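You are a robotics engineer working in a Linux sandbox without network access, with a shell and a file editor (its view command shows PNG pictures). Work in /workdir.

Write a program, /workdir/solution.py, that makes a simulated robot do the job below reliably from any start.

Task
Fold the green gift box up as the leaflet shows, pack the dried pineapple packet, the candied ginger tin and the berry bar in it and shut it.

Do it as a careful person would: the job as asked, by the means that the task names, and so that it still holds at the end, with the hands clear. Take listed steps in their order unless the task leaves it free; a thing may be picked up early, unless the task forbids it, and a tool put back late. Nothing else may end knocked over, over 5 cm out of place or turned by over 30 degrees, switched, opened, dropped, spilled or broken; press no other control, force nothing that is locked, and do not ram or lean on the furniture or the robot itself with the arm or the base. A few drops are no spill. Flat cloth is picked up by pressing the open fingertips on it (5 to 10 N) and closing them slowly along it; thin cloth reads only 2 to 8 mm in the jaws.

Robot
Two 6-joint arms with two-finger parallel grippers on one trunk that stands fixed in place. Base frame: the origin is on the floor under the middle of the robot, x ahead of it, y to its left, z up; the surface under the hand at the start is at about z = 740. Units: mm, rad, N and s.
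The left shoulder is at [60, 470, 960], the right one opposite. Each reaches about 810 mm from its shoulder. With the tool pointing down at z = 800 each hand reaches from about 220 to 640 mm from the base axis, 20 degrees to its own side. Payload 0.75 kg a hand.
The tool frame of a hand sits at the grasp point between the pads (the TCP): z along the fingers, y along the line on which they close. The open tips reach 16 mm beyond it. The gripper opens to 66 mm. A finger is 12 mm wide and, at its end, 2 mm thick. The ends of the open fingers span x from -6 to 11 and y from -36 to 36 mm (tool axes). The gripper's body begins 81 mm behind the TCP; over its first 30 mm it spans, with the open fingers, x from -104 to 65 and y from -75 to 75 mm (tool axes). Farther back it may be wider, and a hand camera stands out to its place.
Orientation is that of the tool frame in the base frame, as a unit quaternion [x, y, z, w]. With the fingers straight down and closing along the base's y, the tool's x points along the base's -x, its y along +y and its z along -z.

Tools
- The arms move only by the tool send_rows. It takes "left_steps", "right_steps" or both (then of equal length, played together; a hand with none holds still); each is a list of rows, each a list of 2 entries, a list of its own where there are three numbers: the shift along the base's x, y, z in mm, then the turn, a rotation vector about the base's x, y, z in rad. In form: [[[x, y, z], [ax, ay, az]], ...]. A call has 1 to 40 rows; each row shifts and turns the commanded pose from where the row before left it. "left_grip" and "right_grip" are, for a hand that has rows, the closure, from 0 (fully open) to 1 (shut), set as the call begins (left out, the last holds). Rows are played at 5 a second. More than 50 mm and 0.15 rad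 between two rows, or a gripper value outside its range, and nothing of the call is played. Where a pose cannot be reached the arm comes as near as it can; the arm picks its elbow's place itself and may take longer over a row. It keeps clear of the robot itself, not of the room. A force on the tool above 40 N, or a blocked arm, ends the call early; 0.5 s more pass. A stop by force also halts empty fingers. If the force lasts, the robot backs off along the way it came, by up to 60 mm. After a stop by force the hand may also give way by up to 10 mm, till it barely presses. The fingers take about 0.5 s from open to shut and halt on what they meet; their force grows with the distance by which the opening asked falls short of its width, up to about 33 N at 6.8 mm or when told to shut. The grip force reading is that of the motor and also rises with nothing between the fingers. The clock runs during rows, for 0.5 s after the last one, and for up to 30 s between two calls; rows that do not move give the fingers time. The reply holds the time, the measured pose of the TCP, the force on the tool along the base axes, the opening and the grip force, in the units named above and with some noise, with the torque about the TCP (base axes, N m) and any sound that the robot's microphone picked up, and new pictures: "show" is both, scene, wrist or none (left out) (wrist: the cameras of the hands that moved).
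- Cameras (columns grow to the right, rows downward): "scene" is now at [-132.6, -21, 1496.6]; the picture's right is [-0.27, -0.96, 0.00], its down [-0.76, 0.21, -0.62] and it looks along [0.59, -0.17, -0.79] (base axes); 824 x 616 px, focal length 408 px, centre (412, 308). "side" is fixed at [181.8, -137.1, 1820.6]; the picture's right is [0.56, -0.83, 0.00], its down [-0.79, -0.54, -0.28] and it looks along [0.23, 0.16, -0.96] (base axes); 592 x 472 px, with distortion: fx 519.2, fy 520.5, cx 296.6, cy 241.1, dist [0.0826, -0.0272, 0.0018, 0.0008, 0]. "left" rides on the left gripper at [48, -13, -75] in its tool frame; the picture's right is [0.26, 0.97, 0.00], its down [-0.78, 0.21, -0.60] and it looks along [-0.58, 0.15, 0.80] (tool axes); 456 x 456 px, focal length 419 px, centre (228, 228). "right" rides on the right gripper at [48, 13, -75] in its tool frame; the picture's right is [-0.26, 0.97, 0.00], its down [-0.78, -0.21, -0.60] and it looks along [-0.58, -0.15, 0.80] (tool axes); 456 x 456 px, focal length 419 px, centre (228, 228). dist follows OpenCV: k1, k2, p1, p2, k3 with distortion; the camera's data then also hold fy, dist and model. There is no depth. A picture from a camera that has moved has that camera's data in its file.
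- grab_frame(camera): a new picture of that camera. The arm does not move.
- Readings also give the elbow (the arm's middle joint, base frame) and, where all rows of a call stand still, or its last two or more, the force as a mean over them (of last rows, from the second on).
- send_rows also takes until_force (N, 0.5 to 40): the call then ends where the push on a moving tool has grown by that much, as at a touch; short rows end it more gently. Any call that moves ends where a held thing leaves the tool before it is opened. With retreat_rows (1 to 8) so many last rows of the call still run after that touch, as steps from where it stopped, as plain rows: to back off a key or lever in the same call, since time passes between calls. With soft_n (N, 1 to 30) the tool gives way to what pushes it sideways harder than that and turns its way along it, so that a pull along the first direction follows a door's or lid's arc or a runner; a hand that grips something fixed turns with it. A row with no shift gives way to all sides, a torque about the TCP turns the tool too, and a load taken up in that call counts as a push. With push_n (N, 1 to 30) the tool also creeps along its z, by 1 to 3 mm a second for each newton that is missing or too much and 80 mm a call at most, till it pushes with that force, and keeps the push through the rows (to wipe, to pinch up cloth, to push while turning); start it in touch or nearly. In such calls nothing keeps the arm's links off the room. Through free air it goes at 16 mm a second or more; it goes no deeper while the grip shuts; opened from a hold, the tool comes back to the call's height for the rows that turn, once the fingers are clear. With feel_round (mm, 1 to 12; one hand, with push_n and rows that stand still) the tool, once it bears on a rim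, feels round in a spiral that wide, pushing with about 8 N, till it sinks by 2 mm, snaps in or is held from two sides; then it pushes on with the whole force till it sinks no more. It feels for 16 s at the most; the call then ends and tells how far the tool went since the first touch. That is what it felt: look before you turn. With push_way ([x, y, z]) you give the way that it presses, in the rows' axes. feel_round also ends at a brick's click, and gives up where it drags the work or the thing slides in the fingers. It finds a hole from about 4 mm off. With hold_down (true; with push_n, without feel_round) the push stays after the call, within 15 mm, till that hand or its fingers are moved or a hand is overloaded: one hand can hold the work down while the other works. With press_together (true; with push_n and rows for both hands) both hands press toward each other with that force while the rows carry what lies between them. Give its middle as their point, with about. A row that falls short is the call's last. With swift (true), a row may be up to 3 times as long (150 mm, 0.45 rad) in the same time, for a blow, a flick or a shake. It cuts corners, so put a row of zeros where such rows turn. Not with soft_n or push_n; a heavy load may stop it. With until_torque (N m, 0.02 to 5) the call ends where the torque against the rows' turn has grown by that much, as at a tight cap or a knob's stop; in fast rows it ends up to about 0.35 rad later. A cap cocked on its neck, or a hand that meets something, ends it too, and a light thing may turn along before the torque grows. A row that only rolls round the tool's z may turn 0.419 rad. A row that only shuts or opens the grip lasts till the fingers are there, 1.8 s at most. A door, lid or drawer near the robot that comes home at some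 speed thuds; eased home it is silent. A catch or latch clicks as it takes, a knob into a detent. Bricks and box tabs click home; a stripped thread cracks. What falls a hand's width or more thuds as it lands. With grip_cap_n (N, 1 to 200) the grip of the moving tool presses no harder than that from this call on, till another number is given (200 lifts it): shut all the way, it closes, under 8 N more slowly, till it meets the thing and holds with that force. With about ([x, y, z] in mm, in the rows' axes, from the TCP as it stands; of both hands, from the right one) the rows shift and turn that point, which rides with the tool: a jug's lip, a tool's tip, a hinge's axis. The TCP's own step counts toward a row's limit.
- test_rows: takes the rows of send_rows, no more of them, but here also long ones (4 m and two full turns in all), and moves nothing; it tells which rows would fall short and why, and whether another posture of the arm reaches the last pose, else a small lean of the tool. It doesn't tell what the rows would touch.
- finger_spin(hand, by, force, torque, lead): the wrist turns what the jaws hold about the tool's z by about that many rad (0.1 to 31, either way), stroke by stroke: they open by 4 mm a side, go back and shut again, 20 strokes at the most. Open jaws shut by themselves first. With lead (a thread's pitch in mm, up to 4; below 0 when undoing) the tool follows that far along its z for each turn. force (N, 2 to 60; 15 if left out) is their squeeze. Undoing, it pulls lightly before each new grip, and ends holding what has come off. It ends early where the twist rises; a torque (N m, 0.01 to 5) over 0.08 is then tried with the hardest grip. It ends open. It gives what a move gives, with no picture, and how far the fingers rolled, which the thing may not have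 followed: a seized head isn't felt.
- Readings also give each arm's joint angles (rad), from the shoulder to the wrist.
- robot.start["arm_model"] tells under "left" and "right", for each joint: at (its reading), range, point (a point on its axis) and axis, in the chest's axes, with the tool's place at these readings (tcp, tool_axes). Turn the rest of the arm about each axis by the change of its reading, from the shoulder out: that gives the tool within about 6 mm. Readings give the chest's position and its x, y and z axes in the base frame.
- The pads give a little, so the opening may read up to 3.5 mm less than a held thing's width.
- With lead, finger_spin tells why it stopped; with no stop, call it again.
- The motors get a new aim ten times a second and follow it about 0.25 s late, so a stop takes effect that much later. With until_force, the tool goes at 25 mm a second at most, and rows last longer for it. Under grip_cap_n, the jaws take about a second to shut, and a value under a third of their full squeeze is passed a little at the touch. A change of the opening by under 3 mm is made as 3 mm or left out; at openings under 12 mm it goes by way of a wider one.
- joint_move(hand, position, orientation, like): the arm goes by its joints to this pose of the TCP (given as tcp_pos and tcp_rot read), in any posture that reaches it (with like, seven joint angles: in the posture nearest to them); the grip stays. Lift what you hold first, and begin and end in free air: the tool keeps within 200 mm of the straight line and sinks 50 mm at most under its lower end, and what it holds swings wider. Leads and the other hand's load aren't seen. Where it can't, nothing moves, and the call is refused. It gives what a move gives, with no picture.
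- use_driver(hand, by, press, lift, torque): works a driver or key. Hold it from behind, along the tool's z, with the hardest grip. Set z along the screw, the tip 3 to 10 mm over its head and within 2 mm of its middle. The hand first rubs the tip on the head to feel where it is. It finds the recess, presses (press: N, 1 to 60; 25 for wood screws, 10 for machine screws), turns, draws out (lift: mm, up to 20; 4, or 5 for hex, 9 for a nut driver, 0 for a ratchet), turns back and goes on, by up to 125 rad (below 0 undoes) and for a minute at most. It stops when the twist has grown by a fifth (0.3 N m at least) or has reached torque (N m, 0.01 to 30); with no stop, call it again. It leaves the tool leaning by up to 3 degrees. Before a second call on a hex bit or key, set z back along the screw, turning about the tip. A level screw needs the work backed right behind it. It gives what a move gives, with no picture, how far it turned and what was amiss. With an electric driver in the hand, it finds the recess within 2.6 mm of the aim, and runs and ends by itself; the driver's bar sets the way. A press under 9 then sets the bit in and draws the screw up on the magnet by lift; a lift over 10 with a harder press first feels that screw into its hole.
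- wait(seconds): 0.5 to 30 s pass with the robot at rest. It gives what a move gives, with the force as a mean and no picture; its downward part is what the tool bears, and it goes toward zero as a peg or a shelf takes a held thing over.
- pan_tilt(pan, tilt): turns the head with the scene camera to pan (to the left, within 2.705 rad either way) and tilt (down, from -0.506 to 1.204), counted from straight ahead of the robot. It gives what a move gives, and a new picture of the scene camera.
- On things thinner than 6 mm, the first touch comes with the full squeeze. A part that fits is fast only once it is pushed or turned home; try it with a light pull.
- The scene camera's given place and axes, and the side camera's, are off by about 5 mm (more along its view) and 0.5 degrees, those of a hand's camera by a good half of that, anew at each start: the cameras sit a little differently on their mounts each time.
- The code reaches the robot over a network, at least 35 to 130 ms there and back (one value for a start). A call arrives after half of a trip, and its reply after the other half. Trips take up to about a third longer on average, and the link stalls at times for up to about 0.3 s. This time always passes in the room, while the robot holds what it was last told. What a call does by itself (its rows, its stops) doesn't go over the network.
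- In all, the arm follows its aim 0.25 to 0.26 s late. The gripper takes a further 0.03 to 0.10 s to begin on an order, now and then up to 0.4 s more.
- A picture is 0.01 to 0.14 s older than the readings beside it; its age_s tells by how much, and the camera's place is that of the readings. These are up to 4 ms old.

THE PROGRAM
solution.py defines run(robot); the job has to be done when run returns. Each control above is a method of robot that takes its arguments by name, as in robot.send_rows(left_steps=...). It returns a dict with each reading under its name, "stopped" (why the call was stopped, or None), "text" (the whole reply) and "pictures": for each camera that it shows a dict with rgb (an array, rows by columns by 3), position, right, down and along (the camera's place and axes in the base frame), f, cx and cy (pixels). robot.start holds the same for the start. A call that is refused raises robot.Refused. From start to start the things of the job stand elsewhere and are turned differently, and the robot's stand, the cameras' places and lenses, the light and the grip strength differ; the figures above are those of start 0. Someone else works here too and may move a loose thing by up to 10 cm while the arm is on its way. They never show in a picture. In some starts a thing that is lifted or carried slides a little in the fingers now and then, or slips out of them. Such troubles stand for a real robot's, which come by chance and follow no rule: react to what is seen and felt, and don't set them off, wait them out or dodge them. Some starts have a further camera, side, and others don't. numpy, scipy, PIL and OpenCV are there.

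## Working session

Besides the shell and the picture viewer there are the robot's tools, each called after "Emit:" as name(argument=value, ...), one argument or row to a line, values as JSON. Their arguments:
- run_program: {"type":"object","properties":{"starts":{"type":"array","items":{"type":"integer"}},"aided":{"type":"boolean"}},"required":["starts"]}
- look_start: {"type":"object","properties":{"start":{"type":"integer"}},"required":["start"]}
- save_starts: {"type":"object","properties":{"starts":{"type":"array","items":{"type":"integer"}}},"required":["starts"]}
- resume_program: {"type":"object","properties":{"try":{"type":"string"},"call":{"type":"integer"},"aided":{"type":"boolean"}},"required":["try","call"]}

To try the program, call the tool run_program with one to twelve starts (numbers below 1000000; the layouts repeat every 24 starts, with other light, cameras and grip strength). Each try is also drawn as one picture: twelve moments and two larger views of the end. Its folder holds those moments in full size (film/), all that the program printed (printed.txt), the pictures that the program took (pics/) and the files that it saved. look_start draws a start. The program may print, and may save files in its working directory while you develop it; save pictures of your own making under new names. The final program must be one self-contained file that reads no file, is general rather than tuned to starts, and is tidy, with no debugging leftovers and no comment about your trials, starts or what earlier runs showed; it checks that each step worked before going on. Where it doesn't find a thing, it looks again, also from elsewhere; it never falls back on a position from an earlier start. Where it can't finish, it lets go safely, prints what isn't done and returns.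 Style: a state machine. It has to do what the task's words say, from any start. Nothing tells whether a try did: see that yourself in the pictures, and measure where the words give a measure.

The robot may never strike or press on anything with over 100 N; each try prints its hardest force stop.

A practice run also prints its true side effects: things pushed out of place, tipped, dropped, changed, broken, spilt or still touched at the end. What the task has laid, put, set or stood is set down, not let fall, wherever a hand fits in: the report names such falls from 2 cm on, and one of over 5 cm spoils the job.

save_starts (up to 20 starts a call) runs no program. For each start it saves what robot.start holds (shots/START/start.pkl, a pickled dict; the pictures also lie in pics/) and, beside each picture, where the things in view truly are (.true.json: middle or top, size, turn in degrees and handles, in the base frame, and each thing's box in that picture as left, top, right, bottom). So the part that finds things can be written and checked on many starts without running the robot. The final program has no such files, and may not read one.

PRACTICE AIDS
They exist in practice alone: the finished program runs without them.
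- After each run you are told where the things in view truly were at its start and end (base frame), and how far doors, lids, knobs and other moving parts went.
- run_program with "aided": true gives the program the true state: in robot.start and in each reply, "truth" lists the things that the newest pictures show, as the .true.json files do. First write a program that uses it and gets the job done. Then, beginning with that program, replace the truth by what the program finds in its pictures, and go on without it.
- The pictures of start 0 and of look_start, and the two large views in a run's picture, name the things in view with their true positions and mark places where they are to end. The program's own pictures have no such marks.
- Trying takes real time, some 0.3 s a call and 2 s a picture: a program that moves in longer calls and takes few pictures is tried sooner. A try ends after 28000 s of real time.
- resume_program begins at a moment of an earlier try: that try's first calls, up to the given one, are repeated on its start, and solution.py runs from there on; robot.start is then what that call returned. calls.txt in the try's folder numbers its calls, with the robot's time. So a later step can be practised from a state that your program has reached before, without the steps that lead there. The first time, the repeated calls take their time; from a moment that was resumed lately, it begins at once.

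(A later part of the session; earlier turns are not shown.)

```bash
cd /workdir && cat src/30_flat.py src/32_things.py
```

```text
# ---------------------------------------------------------------- the flat blank

CARD = 1.5
# Right half of the blank's outline. Box frame: origin under the middle of the floor, y toward the lid.
HALF_OUTLINE = np.array([
    (0, -90.2), (3.9, -91.1), (5.9, -92), (9.3, -95.4), (11.2, -101), (83.5, -101), (84.8, -99.5), (105.4, -98),
    (130.3, -83.6), (130.2, -57.4), (125.1, -52), (135.4, -51.9), (136.7, -48.9), (189, -45.8), (189, 45.8),
    (136.7, 48.9), (135.4, 51.9), (125.1, 52), (130.2, 57.4), (130.2, 83.5), (105.4, 97.9), (84.8, 99.5),
    (77.1, 101.8), (90.6, 107.1), (100.6, 115.8), (111.2, 130.4), (119.2, 145.2), (119.2, 181.2), (78.5, 195.5),
    (77.1, 199.9), (73.4, 201.1), (73.2, 224.3), (71.4, 231.8), (66.9, 238.4), (60.6, 242.9), (52.9, 245), (0, 245)])
OUTLINE = np.vstack([HALF_OUTLINE, (HALF_OUTLINE * (-1, 1))[-2:0:-1]])


def along_polygon(corners, step):
    """Evenly spread points on a counter-clockwise polygon, and the outward normals there."""
    points, normals = [], []
    for a, b in zip(corners, np.roll(corners, -1, axis=0)):
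        n = max(1, int(np.linalg.norm(b - a) / step))
        points.append(a + np.outer((np.arange(n) + 0.5) / n, b - a))
        normals.append(np.tile(unit((b[1] - a[1], a[0] - b[0])), (n, 1)))
    return np.vstack(points), np.vstack(normals)


RIM, RIM_NORMALS = along_polygon(OUTLINE, 0.5)
RIM_TREE = cKDTree(RIM)


class View:
    """A picture with the pose of the camera that took it."""

    def __init__(self, picture, pose=None):
        self.picture = picture
        self.at, self.axes = pose or picture_pose(picture)
        self.f, self.centre = picture["f"], vec(picture["cx"], picture["cy"]) - 0.5
        self.image = cv2.GaussianBlur(picture["rgb"].astype(np.float32), (0, 0), 0.8)
        red, green = self.image[..., 0], self.image[..., 1]
        self.greenness = (green - red) / (green + red + 20)

    def project(self, points):
        local = (np.asarray(points, float) - self.at) @ self.axes
        return local[..., :2] / np.maximum(local[..., 2:], 1) * self.f + self.centre

    def rays(self, pixels):
        return np.column_stack([(pixels - self.centre) / self.f, np.ones(len(pixels))])

    def on_level(self, pixels, z, pose=None):
        """Where the pixels' rays meet the level z, and their depths there."""
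        at, axes = pose or (self.at, self.axes)
        rays = self.rays(pixels) @ axes.T
        depth = (z - at[2]) / np.minimum(rays[:, 2], -1e-3)
        return at[:2] + rays[:, :2] * depth[:, None], depth

    def from_above(self, image, corner, size, scale, z):
        """The image on the level z, as a map whose rows run along y and whose columns run along x."""
        x, y = np.meshgrid(corner[0] + scale * np.arange(size[0]), corner[1] + scale * np.arange(size[1]))
        pixels = self.project(np.dstack([x, y, np.full(x.shape, z)])).astype(np.float32)
        return cv2.remap(image, pixels[..., 0], pixels[..., 1], cv2.INTER_LINEAR)

    def card_mask(self):
        mask = (self.greenness > 0.08) & (self.image[..., 1] > 1.12 * self.image[..., 2])
        return cv2.morphologyEx(mask.astype(np.uint8), cv2.MORPH_OPEN, np.ones((3, 3)))

    def wood_mask(self):
        mask = (self.greenness < -0.04) & (self.image[..., 0] > 1.3 * self.image[..., 2]) & (self.image[..., 0] > 55)
        return cv2.morphologyEx(mask.astype(np.uint8), cv2.MORPH_OPEN, np.ones((3, 3)))

    def bare_mask(self, blank):
        """Pixels that show the bare table or the flat blank on it."""
        warmth, wood = np.log((self.image[..., 0] + 20) / (self.image[..., 2] + 20)), self.wood_mask() > 0
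        bare = np.zeros(wood.shape, np.uint8)
        if wood.mean() > 0.1:
            bare = wood & (abs(warmth - np.percentile(warmth[wood], 75)) < 0.25)
            bare &= abs(self.greenness - np.percentile(self.greenness[wood], 35)) < 0.09
            bare = cv2.erode(np.uint8(bare) * 255, np.ones((3, 3)))
        rim = np.column_stack([to_table((RIM + 10 * RIM_NORMALS)[::8], blank), np.full(len(RIM[::8]), TABLE)])
        return cv2.fillConvexPoly(bare, cv2.convexHull(np.int32(self.project(rim))), 255)

    def card_border(self):
        """Sub-pixel points where green card meets the wooden table."""
        contours = [c[:, 0] for c in cv2.findContours(self.card_mask(), cv2.RETR_EXTERNAL, cv2.CHAIN_APPROX_NONE)[0]
                    if len(c) > 60]
        if not contours:
            return np.zeros((0, 2))
        u, v = np.vstack(contours).T
        height, width = self.greenness.shape
        keep = cv2.dilate(self.wood_mask(), np.ones((9, 9)))[v, u] > 0
        keep &= (u > 3) & (v > 3) & (u < width - 4) & (v < height - 4)
        u, v = u[keep], v[keep]
        normals = -np.column_stack([cv2.Sobel(self.greenness, -1, 1, 0, ksize=5)[v, u],
                                    cv2.Sobel(self.greenness, -1, 0, 1, ksize=5)[v, u]])
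        normals /= np.linalg.norm(normals, axis=1, keepdims=True) + 1e-9
        pixels, shifts = np.column_stack([u, v]), np.arange(-4, 4.01, 0.25)
        profile = sample(self.image[..., 1] - self.image[..., 0], pixels[:, None] + normals[:, None] * shifts[:, None])
        profile, good = profile - (profile[:, :1] + profile[:, -1:]) / 2, (profile[:, 0] > 5) & (profile[:, -1] < -5)
        k, i = np.argmax(profile < 0, axis=1).clip(1), np.arange(len(pixels))
        shift = shifts[k - 1] + 0.25 * profile[i, k - 1] / (profile[i, k - 1] - profile[i, k] + 1e-9)
        return (pixels + normals * shift.clip(-4, 4)[:, None])[good]


def sample(image, pixels):
    return map_coordinates(image, [pixels[..., 1], pixels[..., 0]], order=1, mode="nearest")


def to_local(points, place):
    """Table points in the frame that a place (x, y, yaw) sets."""
    return (points - place[:2]) @ rz(place[2])[:2, :2]


def to_table(points, place):
    return np.asarray(points) @ rz(place[2])[:2, :2].T + place[:2]


def outside(outline, points):
    """How far points lie outside a convex counter-clockwise outline, by its nearest side; negative inside."""
    sides = np.roll(outline, -1, axis=0) - outline
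    normals = sides[:, ::-1] * (1, -1) / np.linalg.norm(sides, axis=1, keepdims=True)
    return (points @ normals.T - (outline * normals).sum(1)).max(-1)


def fit_outline(seen, start, prior, scales):
    """Match border points to the blank's outline. seen(x) gives them in the box frame, with their pixel weights."""
    x = np.array(start, float)
    for scale in scales:
        near = RIM_TREE.query(seen(x)[0])[1]

        def misses(y):
            points, weight = seen(y)
            return np.r_[((points - RIM[near]) * RIM_NORMALS[near]).sum(1) * weight, prior(y) * min(scale, 1)]

        x = least_squares(misses, x, loss="cauchy", f_scale=scale, max_nfev=6, x_scale="jac").x
    points, weight = seen(x)
    return x, RIM_TREE.query(points)[0] * weight


def find_blank(view):
    """Place (x, y, yaw) of the flat blank in a scene picture, or None."""
    corner, size, scale = vec(0, -750), (200, 310), 4.0
    card, wood = (view.from_above(mask.astype(np.float32), corner, size, scale, TABLE)
                  for mask in (view.card_mask(), view.wood_mask()))
    evidence, best = cv2.copyMakeBorder(card - wood, 70, 70, 70, 70, cv2.BORDER_CONSTANT), (0, None)
    for yaw in np.arange(0, 360, 3) * DEG:
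        shape = np.zeros((141, 141), np.float32)
        cv2.fillPoly(shape, [np.int32(np.round(to_table(OUTLINE, vec(0, 0, yaw)) / scale + 70))], 1)
        _, score, _, where = cv2.minMaxLoc(cv2.matchTemplate(evidence, shape / shape.sum(), cv2.TM_CCORR))
        if score > best[0]:
            best = score, np.r_[corner + scale * np.array(where), yaw]
    if best[0] < 0.55:
        return None
    points, depth = view.on_level(view.card_border(), TABLE + CARD)
    near = RIM_TREE.query(to_local(points, best[1]))[0] < 20
    if near.sum() < 150:
        return None
    place, misses = fit_outline(lambda x: (to_local(points[near], x), view.f / depth[near]), best[1],
                                lambda x: x[:0], (4, 3, 2, 1, 1))
    return np.r_[place[:2], wrap(place[2])] if np.mean(misses < 2.5) > 0.7 else None


def shifted(pose, x):
    """A camera pose moved by x[:3] and turned by x[3:]."""
    return pose[0] + x[:3], rot(x[3:]) @ pose[1]


def locate_camera(view, border, place, size):
    """True camera pose from the blank's border, and the border points that agree with it."""
    def seen(x):
        points, depth = view.on_level(border, TABLE + CARD, shifted((view.at, view.axes), x))
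        return to_local(points, place), view.f / depth.clip(100)

    x, misses = fit_outline(seen, np.zeros(6), lambda x: x / size, (50, 30, 20, 15, 10, 7, 5, 3, 2, 1, 1))
    return shifted((view.at, view.axes), x), misses < 1.5


def finger_edges(arm, image, gap):
    """Points on the fingers' silhouettes in a brightness image: for each, its finger, its edge and its pixel."""
    f, centre = image["f"], vec(image["cx"], image["cy"]) - 0.5
    at, axes = arm.camera_in_tool()
    found = []
    for side in (-1, 1):
        local = (finger_corners(gap, side) - at) @ axes
        pixels = local[:, :2] / local[:, 2:] * f + centre
        hull = ConvexHull(pixels).vertices
        for a, b in zip(hull, np.roll(hull, -1)):
            length = np.linalg.norm(pixels[b] - pixels[a])
            if min(a, b) > 3 or length < 20:
                continue
            way = (pixels[b] - pixels[a]) / length
            normal = vec(way[1], -way[0])
            along = np.arange(7, length - 7, 2.0) if max(a, b) < 4 else np.arange(12, 130, 4.0)
            line = pixels[a] + np.outer(along, way) if a < 4 else pixels[b] - np.outer(along, way)
            line = line[(line.min(1) > 12) & (line.max(1) < 2 * centre[0] - 12)]
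            found.append((side, a, b, line, normal))
    return found


def finger_points(arm, views, gap):
    """Silhouette points of the open fingers, from pictures with changing backgrounds."""
    brightness = np.mean([view.image[..., 1] for view in views], axis=0)
    change = cv2.GaussianBlur(np.log(brightness + 10), (0, 0), 0.5)
    found = []
    edges = finger_edges(arm, views[0].picture, gap)
    for side in (-1, 1):
        own = [edge for edge in edges if edge[0] == side]
        line = np.vstack([edge[3] for edge in own])
        normal = np.vstack([np.tile(edge[4], (len(edge[3]), 1)) for edge in own])
        grid = np.mgrid[-30:31, -30:31].reshape(2, -1).T[:, None]
        step = sample(change, line + 3 * normal + grid) - sample(change, line - 3 * normal + grid)
        offset = grid[np.argmax(np.minimum(step, 0.5).mean(1))]
        shifts = np.arange(-6, 6.01, 0.25)
        for _, a, b, line, normal in own:
            slope = np.gradient(sample(brightness, (line + offset)[:, None] + np.outer(shifts, normal)), axis=1)
            weight = np.maximum(slope - 0.5 * slope.max(1, keepdims=True), 0) + 1e-9
            found.append((side, a, b, line + offset + np.outer(weight @ shifts / weight.sum(1), normal)))
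    return found


def finger_misses(arm, error, points, view, gap):
    at, axes = arm.camera_in_tool(error)
    misses = []
    for side, a, b, pixels in points:
        local = (finger_corners(gap, side)[[a, b]] - at) @ axes
        ends = local[:, :2] / local[:, 2:] * view.f + view.centre
        way = unit(ends[1] - ends[0])
        misses.append((pixels - ends[0]) @ vec(way[1], -way[0]))
    return np.concatenate(misses)


def information(arm, q, target):
    """How much a picture of the card round the target, taken at q, tells about the arm's errors."""
    corners = target + 70 * np.array([(1, 1, 0), (-1, 1, 0), (1, -1, 0), (-1, -1, 0)])

    def seen(error):
        (p, R), (at, axes) = arm.pose(q, error), arm.camera_in_tool(error)
        local = (corners - p - R @ at) @ R @ axes
        return 400 * (local[:, :2] / local[:, 2:]).ravel()

    slopes = np.array([seen(arm.error + 0.01 * step) for step in np.diag(arm.ERROR_SIZE)]) - seen(arm.error)
    return slopes @ slopes.T / 0.01 ** 2


def calibrate(arm, pictures, place):
    """Fit an arm's errors to pictures of the flat blank and of its own fingers. Tells whether they agree."""
    views = [View(picture, arm.camera(picture)) for picture in pictures]
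    fingers = finger_points(arm, views, arm.gap)
    shots = []
    for view in views:
        border = view.card_border()
        border = border[::max(1, len(border) // 250)]
        if len(border) < 80:
            continue
        pose, good = locate_camera(view, border, place, np.r_[[12] * 3, [4 * DEG] * 3])
        if good.mean() > 0.7:
            border = border[good][::2]
            near = RIM_TREE.query(to_local(view.on_level(border, TABLE + CARD, pose)[0], place))[1]
            shots.append((view, border, near))
    if len(shots) < 5:
        return False

    def misses(x):
        error, out = x * arm.ERROR_SIZE, []
        for view, border, near in shots:
            points, depth = view.on_level(border, TABLE + CARD, arm.camera(view.picture, error))
            out.append(((to_local(points, place) - RIM[near]) * RIM_NORMALS[near]).sum(1) * view.f / depth)
        return np.r_[np.concatenate(out), finger_misses(arm, error, fingers, views[0], arm.gap), x]

    x = least_squares(misses, arm.error / arm.ERROR_SIZE, loss="soft_l1", f_scale=3, max_nfev=12).x
    fit = least_squares(misses, x, loss="cauchy", max_nfev=12)
    arm.error = fit.x * arm.ERROR_SIZE
    trace("calib", arm.name, len(shots), np.median(abs(fit.fun)), np.mean(abs(fit.fun) < 1.5), np.median(abs(finger_misses(arm, arm.error, fingers, views[0], arm.gap))), fit.x)
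    return np.mean(abs(fit.fun) < 1.5) > 0.85



# ---------------------------------------------------------------- the goods and the bench

def rectangle(width, low, high):
    return np.array([(width / 2, low), (width / 2, high), (-width / 2, high), (-width / 2, low)])


def circle(diameter):
    return diameter / 2 * np.array([rz(a)[:2, 0] for a in np.arange(24) * np.pi / 12])


PACKET, TIN, BAR = "pineapple packet", "ginger tin", "berry bar"
SIZE = {PACKET: vec(36, 74, 26), TIN: vec(44, 44, 26), BAR: vec(30, 76, 20)}
SHAPE = {PACKET: rectangle(36, -37, 37), TIN: circle(44), BAR: rectangle(30, -38, 38)}
SIDE_COLOUR = {PACKET: (130, 100, 15), TIN: (110, 78, 48), BAR: (120, 28, 28)}
TOP_PATCHES = {
    PACKET: [(SHAPE[PACKET], (205, 170, 35)), (rectangle(36, 17, 37), (60, 130, 70))],
    TIN: [(SHAPE[TIN], (200, 190, 180)), (circle(38), (200, 70, 35)), (circle(22), (205, 110, 75))],
    BAR: [(SHAPE[BAR], (215, 200, 170)), (rectangle(28, -30, 30), (175, 40, 50)), (rectangle(8, -26, 26), (195, 115, 110))]}


def hues(rgb):
    """Colour features that light of another strength or cast only shifts."""
    level = np.log(np.float32(rgb) + 20)
    return np.stack([level[..., 0] - level[..., 1], level[..., 1] - level[..., 2], 0.7 * level[..., 1]], -1)


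def draw_good(name, yaw, foot, ground, glare, scale, half):
    """One of the goods as a map of its top's level shows it; foot is where its bottom then seems to be."""
    drawing = np.full((4 * half + 2, 4 * half + 2, 3), ground, np.uint8)
    layers = [(SHAPE[name], vec(*SIDE_COLOUR[name]), foot * depth) for depth in (1, 0.66, 0.33)]
    layers += [(shape, colour + glare * (235 - vec(*colour)), (0, 0)) for shape, colour in TOP_PATCHES[name]]
    for shape, colour, shift in layers:
        corners = to_table(shape, np.r_[shift, yaw]) * 2 / scale + 2 * half + 0.5
        cv2.fillPoly(drawing, [np.int32(np.round(corners * 16))],
                     (colour * (ground.max() / 160) ** 0.7).tolist(), cv2.LINE_AA, 4)
    return cv2.GaussianBlur(cv2.resize(drawing, (2 * half + 1,) * 2, interpolation=cv2.INTER_AREA), (0, 0), 0.8)


def match_good(view, name, middle, radius, scale, yaws, base):
    """Best score and place (x, y, yaw) of one of the goods, lying flat within the radius of the middle."""
    height = SIZE[name][2]
    half, reach = int((SIZE[name][1] / 2 + 10) / scale), int((radius + SIZE[name][1] / 2 + 10) / scale)
    top = view.from_above(view.image, middle - reach * scale, (2 * reach + 1,) * 2, scale, base + height)
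    seen = (top.max(2) > 60) | (np.ptp(top, axis=2) > 20)
    best = 0.0, np.r_[middle, 0]
    if seen.mean() < 0.05:
        return best
    ground = np.median(top[seen], axis=0)
    top[~seen] = ground
    noise = np.random.default_rng(0).normal(0, 0.04, top.shape).astype(np.float32)
    features, foot = hues(top) + noise, (view.at[:2] - middle) * height / (view.at[2] - base)
    for yaw in [0.0] if name == TIN else yaws:
        for glare in (0, 0.35):
            drawing = hues(draw_good(name, yaw, foot, ground, glare, scale, half))
            _, score, _, where = cv2.minMaxLoc(cv2.matchTemplate(features, drawing, cv2.TM_CCOEFF_NORMED))
            if score > best[0]:
                best = score, np.r_[middle + (np.array(where) + half - reach) * scale, yaw]
    return best


def find_good(view, name, middle, radius, base=TABLE):
    """Search for one of the goods, first coarsely, then finely. Gives the score and the place."""
    _, place = match_good(view, name, np.array(middle[:2], float), radius, 2.5, np.arange(0, 360, 15) * DEG, base)
    _, place = match_good(view, name, place[:2], 20, 2.0, np.arange(0, 360, 10) * DEG, base)
    return match_good(view, name, place[:2], 5, 0.8, place[2] + np.arange(-9, 10, 1.5) * DEG, base)


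def good_surface(name, place, base=TABLE):
    outline = to_table(along_polygon(SHAPE[name], 5)[0], place)
    rings = [(outline, z) for z in np.linspace(0, SIZE[name][2], 4)] + [((outline + place[:2]) / 2, SIZE[name][2])]
    return np.vstack([np.column_stack([ring, np.full(len(ring), base + z)]) for ring, z in rings])


# The wooden parts holder with its steel posts, which mirror the table: blocks counted from its purple marker.
HOLDER_BLOCKS = np.array([[(-115, -50, 0), (85, 50, 24)], [(45, -50, 0), (85, 50, 36)], [(-102, -12, 0), (2, 12, 58)],
                          [(59, -34, 0), (73, -20, 180)], [(59, 20, 0), (73, 34, 180)]], float)


class Bench:
    """The heights of what stands on the table, carved out of views of the bare wood; the scene view comes first."""

    CELL, CORNER, CELLS = 6.0, vec(170, -660), (100, 205)
    LEVELS = np.arange(4, 90, 8.0)

    def __init__(self, views, blank, goods):
        x, y = np.meshgrid(*(self.CORNER[k] + self.CELL * np.arange(self.CELLS[k]) for k in (0, 1)))
        self.cells = np.dstack([x, y])
        solid = np.ones((len(self.LEVELS),) + x.shape, bool)
        for view in views:
            bare = view.bare_mask(blank)
            for level, z in zip(solid, self.LEVELS):
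                level &= self.mapped(view, bare, z) < 128
        profile = np.log(np.median(self.mapped(views[0], views[0].image[..., 0], 0)[40:180], axis=0) + 10)
        self.near_edge = x[0, 1 + np.argmax(profile[2:40] - profile[:38])]
        solid &= x > self.near_edge + 2 * self.CELL
        from_goods = np.min([x + 999] + [outside(SHAPE[name], to_local(self.cells, place)) for name, place in goods.items()], axis=0)
        solid &= from_goods > 14
        solid[3:] &= np.cumprod(solid[3:], axis=0) > 0
        self.height = (solid * (self.LEVELS[:, None, None] + 6)).max(0)
        self.height = cv2.morphologyEx(self.height, cv2.MORPH_OPEN, np.ones((3, 3)))
        self.height[(self.height > 0) & (from_goods > 36) & self.red_cells(views)] = self.LEVELS[-1] + 6
        self.holder = self.find_holder(views)
        for low, high in HOLDER_BLOCKS if self.holder is not None else []:
            local = to_local(self.cells, self.holder)
            inside = ((local > low[:2] - 3) & (local < high[:2] + 3)).all(2)
            self.height[inside] = np.maximum(self.height[inside], high[2])
        taken = np.uint8(self.height == 0)
        self.free = self.CELL * (cv2.distanceTransform(taken, cv2.DIST_L2, 5) - 0.5)
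        lowest = cv2.erode(self.height, np.ones((3, 3)))
        sparse = np.indices(x.shape).sum(0) % 2 == 0
        self.points = np.vstack([
            np.column_stack([x[shown], y[shown], TABLE + np.minimum(z, self.height[shown])])
            for z in np.arange(10, 210, 12) for shown in [(self.height > z - 12) & (self.height > 0) & (lowest <= z) & sparse]])

    def mapped(self, view, image, z):
        return view.from_above(image, self.CORNER, self.CELLS, self.CELL, TABLE + z)

    def steep(self, view):
        """The cells that a view looks down on."""
        return np.linalg.norm(self.cells - view.at[:2], axis=2) < 1.3 * (view.at[2] - TABLE)

    def red_cells(self, views):
        """Where the red float stands. Its stem is too thin to be carved, so all of it counts as tall."""
        votes = sum(self.steep(view) * self.mapped(view, np.float32(view.greenness < -0.36), 12) for view in views)
        return cv2.dilate(np.uint8(votes > 1.5), np.ones((3, 3))) > 0

    def find_holder(self, views):
        """Place of the holder's purple marker, with x pointing away from its green and yellow ones; or None."""
        votes = 0
        for view in views:
            red, green, blue = np.moveaxis(view.image / (view.image.sum(2, keepdims=True) + 30), 2, 0)
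            shades = np.dstack([np.minimum(red, blue) - green - 0.01, green - red, np.minimum(green - 2.2 * blue, green - 0.7 * red)])
            votes += (view.from_above(shades.clip(0, 0.06), self.CORNER, 3 * np.array(self.CELLS), 2, TABLE + 46)
                      * np.kron(self.steep(view), np.ones((3, 3)))[..., None])
        purple, green, yellow = np.moveaxis(cv2.GaussianBlur(votes, (0, 0), 3), 2, 0)
        v, u = np.unravel_index(np.argsort(purple, axis=None)[-1500:], purple.shape)
        spots, yaws = np.column_stack([u, v])[:, None], np.arange(0, 360, 2) * DEG
        back = -np.column_stack([np.cos(yaws), np.sin(yaws)])
        row = sample(purple, spots) ** 2 * sample(green, spots + 25 * back).clip(0, 0.12) * sample(yellow, spots + 50 * back)
        spot, yaw = np.unravel_index(np.argmax(row), row.shape)
        return np.r_[self.CORNER + 2 * spots[spot, 0], yaws[yaw]] if row.max() ** 0.25 > 0.006 else None

    def room(self, points):
        """How far points of the table's top lie from the nearest thing on it."""
        return sample(self.free, (np.asarray(points)[..., :2] - self.CORNER) / self.CELL)
```

```bash
cd /workdir && cat src/35_box.py src/40_plan.py src/42_look.py
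```

```text
# ---------------------------------------------------------------- the box as hinged panels

def mirrored(half):
    return np.vstack([half, (np.array(half) * (-1, 1))[::-1]])


def make_panels():
    """For each panel: its parent, a point on its crease, the way from the crease to its free edge, its outline."""
    front = [(0.1, -90.2), (5.9, -92), (9.3, -95.4), (11.2, -101), (83.5, -101), (83.5, -50.6)]
    tuck = [(73.3, 200.7), (73.2, 224.3), (71.4, 231.8), (66.9, 238.4), (60.6, 242.9), (52.9, 245)]
    ear = np.array([(83, 52), (125.1, 52), (130.2, 57.4), (130.2, 83.5), (105.4, 98), (83, 99.6)])
    wing = [(76.5, 101.6), (90.6, 107.1), (100.6, 115.8), (111.2, 130.4), (119.2, 145.2), (119.2, 181.2), (76.5, 196.2)]
    panels = {"floor": (None, (0, 0), (0, 1), mirrored([(85.2, -50.6), (85.2, 50.6)])),
              "front": ("floor", (0, -50.6), (0, -1), mirrored(front)),
              "back": ("floor", (0, 50.6), (0, 1), mirrored([(83.5, 50.6), (83.5, 101.4)])),
              "lid": ("back", (0, 101.4), (0, 1), mirrored([(77, 101.4), (77, 200.7)])),
              "tuck": ("lid", (0, 200.7), (0, 1), mirrored(tuck))}
    for side, s in (("left", -1), ("right", 1)):
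        for name, parent, x, outline in (
                ("front ear", "front", 83, ear * (1, -1)), ("back ear", "back", 83, ear), ("wing", "lid", 76.5, wing),
                ("outer", "floor", 85.2, [(85.2, -52), (135.8, -52), (135.8, 52), (85.2, 52)]),
                ("top", side + " outer", 135.8, [(135.8, -49), (140.9, -48.7), (140.9, 48.7), (135.8, 49)]),
                ("inner", side + " top", 140.9, [(140.9, -48.7), (189, -45.8), (189, 45.8), (140.9, 48.7)])):
            panels[f"{side} {name}"] = (parent, (s * x, 0), (s, 0), np.array(outline) * (s, 1))
    return panels


PANELS = make_panels()
CREASES = [name for name in PANELS if name != "floor"]


def spread_over(outline, step=7.0):
    """Points all over a flat outline."""
    grid = np.mgrid[-200:200:step, -110:250:step].reshape(2, -1).T
    inside = [point for point in grid if cv2.pointPolygonTest(np.float32(outline), tuple(point), False) > 0]
    return np.vstack(inside + [along_polygon(outline, step / 2)[0]])


PANEL_POINTS = {name: spread_over(panel[3]) for name, panel in PANELS.items()}


class Box:
    """The box's place (x, y, yaw) on the table and the angles of its creases in degrees."""

    def __init__(self, place, angles=None, pivot=None):
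        self.place = np.array(place, float)
        self.angles = {name: 0.0 for name in PANELS} | (angles or {})
        self.pivot = pivot  # the panel that lies on the table if the floor does not
        self.frames = {}

    def bent(self, changes, pivot=None):
        return Box(self.place, self.angles | changes, pivot)

    def moved(self, place):
        return Box(place, self.angles)

    def bending(self, *keys, step=7):
        """The shapes on the way from this one through keys of crease angles."""
        shapes = [self]
        for key in keys:
            last = shapes[-1]
            count = 1 + int(max(abs(angle - last.angles[name]) for name, angle in key.items()) / step)
            shapes += [last.bent({name: last.angles[name] + (angle - last.angles[name]) * t for name, angle in key.items()},
                                 self.pivot) for t in np.arange(1, count + 1) / count]
        return shapes

    def sliding(self, place):
        """The box at places on the way to another one."""
        change = np.r_[place[:2] - self.place[:2], wrap(place[2] - self.place[2])]
        count = 2 + int(max(np.linalg.norm(change[:2]) / 8, abs(change[2]) / 0.06))
        return [self.moved(self.place + change * t) for t in np.linspace(0, 1, count)]

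    def frame(self, panel="floor"):
        """Turn and shift that take a panel's points from the flat blank to where they are now."""
        if panel not in self.frames:
            if panel == "floor":
                R, p = rz(self.place[2]), np.r_[self.place[:2], TABLE + CARD / 2]
                hinged, angle = self.pivot or "floor", -self.angles[self.pivot or "floor"]
            else:
                (R, p), hinged, angle = self.frame(PANELS[panel][0]), panel, self.angles[panel]
            _, crease, outward, _ = PANELS[hinged]
            fold, pivot = rot(vec(outward[1], -outward[0], 0) * angle * DEG), vec(*crease, 0)
            self.frames[panel] = R @ fold, p + R @ (pivot - fold @ pivot)
        return self.frames[panel]

    def point(self, x, y, z=0.0, panel="floor"):
        """Base-frame place of a point of a panel; z counts from the middle of the card toward its inner face."""
        R, p = self.frame(panel)
        return p + R @ vec(x, y, z)

    def way(self, x, y, z=0.0, panel="floor"):
        return self.frame(panel)[0] @ vec(x, y, z)

    def local(self, point):
        R, p = self.frame()
        return (point - p) @ R

    def outline(self, panel):
        R, p = self.frame(panel)
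        return p + PANELS[panel][3] @ R[:, :2].T

    def surface(self, panels=PANELS):
        frames = {name: self.frame(name) for name in panels}
        return np.vstack([p + PANEL_POINTS[name] @ R[:, :2].T for name, (R, p) in frames.items()])

    def raised(self):
        """Points on the card that stands off the table."""
        points = self.surface()
        return points[points[:, 2] > TABLE + 6]

    def pinch(self, panel, x, y, axis, depth, flip):
        """Pose (tip, axes) of jaws on a panel: the fingers point along the axis, and end this deep beyond (x, y)."""
        R = tool_frame(self.way(*axis, 0, panel), flip * self.way(0, 0, 1, panel))
        return self.point(x, y, 0, panel) + R[:, 2] * depth, R

    def tool(self, azimuth, elevation, roll=0):
        """Tool axes for a hand that leans toward an azimuth of the box; all in degrees.

        At roll 0 the jaws close level and the side of the hand with the long bracket is uppermost."""
        return rz(self.place[2] + azimuth * DEG) @ ry((270 - elevation) * DEG) @ rz(np.pi + roll * DEG)


# ---------------------------------------------------------------- ways through free air

JOINT_STEP = vec(0.05, 0.05, 0.06, 0.12, 0.1, 0.13)


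class Planner(Mover):
    """Takes a hand from place to place without touching the box, the things or the other arm."""

    def __init__(self, robot):
        super().__init__(robot)
        self.box = None
        self.bench = None
        self.goods = {}   # places of the goods that lie on the table
        self.packed = {}  # places, in the box's frame, of those that lie in the box
        self.unsure = set()  # the goods that have to be looked for again
        self.in_hand = None  # name, grasp and former place of the one that is being carried

    def things(self, without=None):
        """Points on everything on the table but the box."""
        points = [np.zeros((0, 3)) if self.bench is None else self.bench.points]
        return np.vstack(points + [good_surface(name, place) for name, place in self.goods.items() if name != without])

    def obstacles(self, name, without=None):
        card = [] if self.box is None else [self.box.surface()]
        card += [good_surface(good, self.in_box(place), TABLE + CARD) for good, place in self.packed.items() if good != without]
        return np.vstack([self.arms[OTHER[name]].surface(), self.things(without)] + card)

    def in_box(self, place):
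        """A place in the box's frame as a place on the table."""
        return np.r_[to_table(place[:2], self.box.place), place[2] + self.box.place[2]]

    def room(self, name, q, gap, points):
        """How far the hand, and what it carries, stay from the points, the table and the robot."""
        arm = self.arms[name]
        room = min(*arm.clearance(q, gap, points), arm.headroom(q), arm.tip(q)[2] - TABLE)
        if arm.carried is not None:
            p, R = arm.pose(q)
            carried, near = p + arm.carried @ R.T, points[abs(points - p).max(1) < 100]
            room = min(room, carried[:, 2].min() - TABLE, cdist(carried, near).min(initial=60))
        return room

    def parked(self, name):
        """Joint angles at which a hand is out of the way and its camera looks at the work place."""
        arm = self.arms[name]
        eye, (at, axes) = vec(290, 350 * arm.side - 15, 1070), arm.camera_in_tool()
        R = tool_frame(vec(430, -15 - 70 * arm.side, TABLE + 20) - eye, UP) @ axes.T
        return arm.solve(eye - R @ at, R)

    def park(self, *names):
        for name in names:
            self.travel(name, self.parked(name))

    def detours(self, name, q):
        """Joint angles near q, with the hand raised or drawn back."""
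        arm = self.arms[name]
        p, R = arm.pose(q)
        home = unit((SHOULDER[name] - p) * (1, 1, 0))
        shifts = [way * length for way in (UP, -R[:, 2], unit(UP + home), unit(UP - (1, 0, 0)))
                  for length in (35, 80, 140, 210)]
        return [q] + [near for near in (arm.solve(p + shift, R) for shift in shifts) if near is not None]

    def travel(self, name, target, gap=None, margin=20, **options):
        """Swing to the joint angles by the shortest of some ways that keep clear of everything."""
        arm, points = self.arms[name], self.obstacles(name)
        if abs(target - arm.goal).max() < 1e-6 and (gap is None or abs(gap - arm.gap) < 2):
            return
        widest = max(arm.gap, gap or 0)
        ends = [(arm.tip(q), self.room(name, q, widest, points)) for q in (arm.goal, target)]
        known = {}

        def free(a, b):
            key = a.tobytes(), b.tobytes()
            if key not in known:
                count = 1 + int(2.5 * max(abs(b - a) / JOINT_STEP))
                steps = (a + (b - a) * t for t in np.random.default_rng(0).permutation(np.linspace(0, 1, count + 1)))
                known[key] = all(self.room(name, q, widest, points) > min(
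                    [margin] + [room - 2 + 0.1 * np.linalg.norm(arm.tip(q) - tip) for tip, room in ends]) for q in steps)
            return known[key]

        middles = [], [self.parked(name)], [arm.solve(vec(330, 180 * arm.side, 1000), DOWN)]
        ways = [[arm.goal, a] + middle + [b, target] for a in self.detours(name, arm.goal)
                for b in self.detours(name, target) for middle in middles]
        for way in sorted(ways, key=lambda way: np.linalg.norm(np.diff(way, axis=0) / JOINT_STEP, axis=1).sum()):
            if all(free(way[k], way[k + 1]) for k in [0, -2] + list(range(1, len(way) - 2))):
                goals = [a + (b - a) * t for a, b in zip(way, way[1:])
                         for t in np.linspace(0, 1, 1 + int(np.ceil(max(abs(b - a) / JOINT_STEP))))[1:]] + [target]
                arm.trim = np.zeros(6)
                return self.play({name: goals}, None if gap is None else {name: gap},
                                 loads={name: [ZERO] * len(goals)}, **options)
        raise Failed(f"the {name} hand finds no free way to {np.round(arm.tip(target))}")

    def joints(self, name, poses):
        """Joint goals for a chain of poses (tip, axes), or None where the arm cannot follow it."""
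        goals = []
        for tip, R, *_ in poses:
            q = self.arms[name].solve(*at_tip(tip, R))
            if q is None or goals and abs(q - goals[-1]).max() > 0.9:
                return None
            goals.append(q)
        return goals

    def reach(self, name, tip, R, gap=None, **options):
        q = self.arms[name].solve(*at_tip(tip, R))
        if q is None:
            raise Failed(f"the {name} hand does not reach {np.round(tip)}")
        self.travel(name, q, gap, **options)

    def now(self, name):
        """Where the finger ends are meant to be, and the tool's axes."""
        arm = self.arms[name]
        return arm.tip(arm.goal), arm.pose(arm.goal)[1]

    def slide(self, name, *tips, **options):
        """Move the finger ends along straight lines without turning the hand."""
        R = self.now(name)[1]
        self.go(name, *[at_tip(tip, R) for tip in tips], **options)

    def stroke(self, name, steps, gap=None, **options):
        """Move through steps (tip, axes, force with which the finger ends push)."""
        goals = self.joints(name, [self.now(name)] + steps)
        if goals is None:
            raise Failed(f"the {name} arm cannot follow a stroke to {np.round(steps[-1][0])}")
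        self.play({name: goals[1:]}, None if gap is None else {name: gap},
                  loads={name: [load for _, _, load in steps]}, **options)


# ---------------------------------------------------------------- looking

GOOD_SCORE = 0.53


class Observer(Planner):
    """Calibrates the arms and keeps track of the box and the goods."""

    def scene(self):
        return View(self.robot.grab_frame(camera="scene")["pictures"]["scene"])

    def hand_view(self, name, picture=None):
        picture = picture or self.robot.grab_frame(camera=name)["pictures"][name]
        return View(picture, self.arms[name].camera(picture))

    def turn_head(self, x, y):
        self.note(self.robot.pan_tilt(pan=float(np.arctan2(y, x + 150)), tilt=float(np.arctan2(750, np.hypot(x + 140, y)))))
        return View(self.reply["pictures"]["scene"])

    def view_from(self, name, target, eyes):
        """Take a hand's camera to the first of the eye points that it can reach, and look at the target."""
        arm, points = self.arms[name], self.obstacles(name)
        at, axes = arm.camera_in_tool()
        for eye in eyes:
            turns = [tool_frame(target - eye, (1, 0.01, 0)) @ rz(roll * DEG) @ axes.T for roll in range(0, 360, 15)]
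            goals = [q for q in (arm.solve(eye - R @ at, R, 0.1) for R in turns) if q is not None]
            for q in sorted(goals, key=lambda q: np.linalg.norm((q - self.parked(name)) / JOINT_STEP)):
                if self.room(name, q, OPEN, points) > 30:
                    self.travel(name, q, OPEN, rest=2, show="wrist")
                    return self.hand_view(name, self.reply["pictures"][name])
        raise Failed(f"the {name} camera finds no place from which to see {np.round(target)}")

    def view_from_above(self, name, spot, turn=0.0):
        """A steep view of a spot on the table; turn shifts the eye round it."""
        target = np.r_[spot[:2], TABLE + 20]
        home = rz(turn) @ unit((SHOULDER[name] - target) * (1, 1, 0))
        return self.view_from(name, target, [target + UP * height + rz(aside) @ home * back for back in (40, 110, 190, 280)
                                             for height in (290, 370) for aside in (0, 0.7, -0.7)])

    def telling_poses(self, name, seed):
        """Joint angles from which pictures of the flat blank tell most about an arm's errors."""
        arm, points, rng = self.arms[name], self.obstacles(name), np.random.default_rng(seed)
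        at, axes = arm.camera_in_tool()
        options = []
        for _ in range(12000):
            R = rot(np.r_[rng.normal(0, 0.35, 2) - (0.25 * arm.side, 0), 0]) @ rz(rng.uniform(-1.6, 1.6)) @ DOWN
            target = self.box.point(rng.uniform(-90, 90), rng.uniform(-30, 100))
            p = target - (R @ axes)[:, 2] * rng.uniform(210, 560) - R @ at
            q = arm.solve(p, R, 0.12) if (R @ axes)[2, 2] < -0.55 and 230 < p[0] < 540 and p[2] > TABLE + 110 else None
            if q is not None and abs(q[3]) < 1.4 and abs(q[5]) < 2.4 and self.room(name, q, OPEN, points) > 55:
                options.append((q, information(arm, q, target)))
            if len(options) == 250:
                break
        known, chosen = np.eye(len(arm.error)), []
        while options and len(chosen) < 8:
            q, gain = options.pop(int(np.argmax([np.linalg.slogdet(known + gain)[1] for _, gain in options])))
            known, chosen = known + gain, chosen + [q]
        return chosen

    def calibrate_arm(self, name):
        """Calibrate an arm on the flat blank. Gives the views that were taken meanwhile."""
        arm = self.arms[name]
        for seed in range(3):
            poses, pictures, scenes = self.telling_poses(name, seed), [], []
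            while poses:
                q = poses.pop(int(np.argmin([abs((q - arm.goal) / JOINT_STEP).max() for q in poses])))
                self.travel(name, q, OPEN, margin=45, rest=2, show="wrist")
                pictures.append(self.reply["pictures"][name])
                scenes += [self.scene()] if len(poses) in (1, 4) else []
            self.park(name)
            before = self.box.place
            self.see_blank()
            if np.linalg.norm(self.box.point(0, 200) - Box(before).point(0, 200)) < 2 and calibrate(arm, pictures, before):
                return scenes + [self.hand_view(name, picture) for picture in pictures]
        raise Failed(f"the {name} arm's pictures do not agree")

    def see_blank(self):
        """Find the flat blank with the scene camera. Gives the view."""
        for aside in (0, 120, -120):
            view = self.turn_head(430, -50 + aside)
            place = find_blank(view)
            if place is not None:
                self.box = Box(place)
                return view
        raise Failed("the flat box is nowhere to be seen")

    def see_good(self, name):
        """Find one of the goods on the table from close by: where it was last, else where it may be, else anywhere."""
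        self.park(RIGHT)
        for spot in self.spots_for(name):
            try:
                score, place = find_good(self.view_from_above(LEFT, spot), name, spot, 150)
                if score > GOOD_SCORE - 0.1 and np.linalg.norm(place[:2] - spot[:2]) > 40:
                    score, place = find_good(self.view_from_above(LEFT, place), name, place, 30)
            except Failed:
                continue
            if score > GOOD_SCORE:
                self.goods[name] = place
                self.unsure.discard(name)
                return place
        raise Failed(f"the {name} is nowhere to be seen")

    def find_unsure(self):
        for name in sorted(self.unsure):
            self.see_good(name)

    def spots_for(self, name):
        if name in self.goods:
            yield self.goods[name]
        self.park(LEFT)
        yield find_good(self.scene(), name, (450, 50), 330)[1]
        for x, y in itertools.product((320, 520), (100, 280, -80)):
            yield vec(x, y)
```

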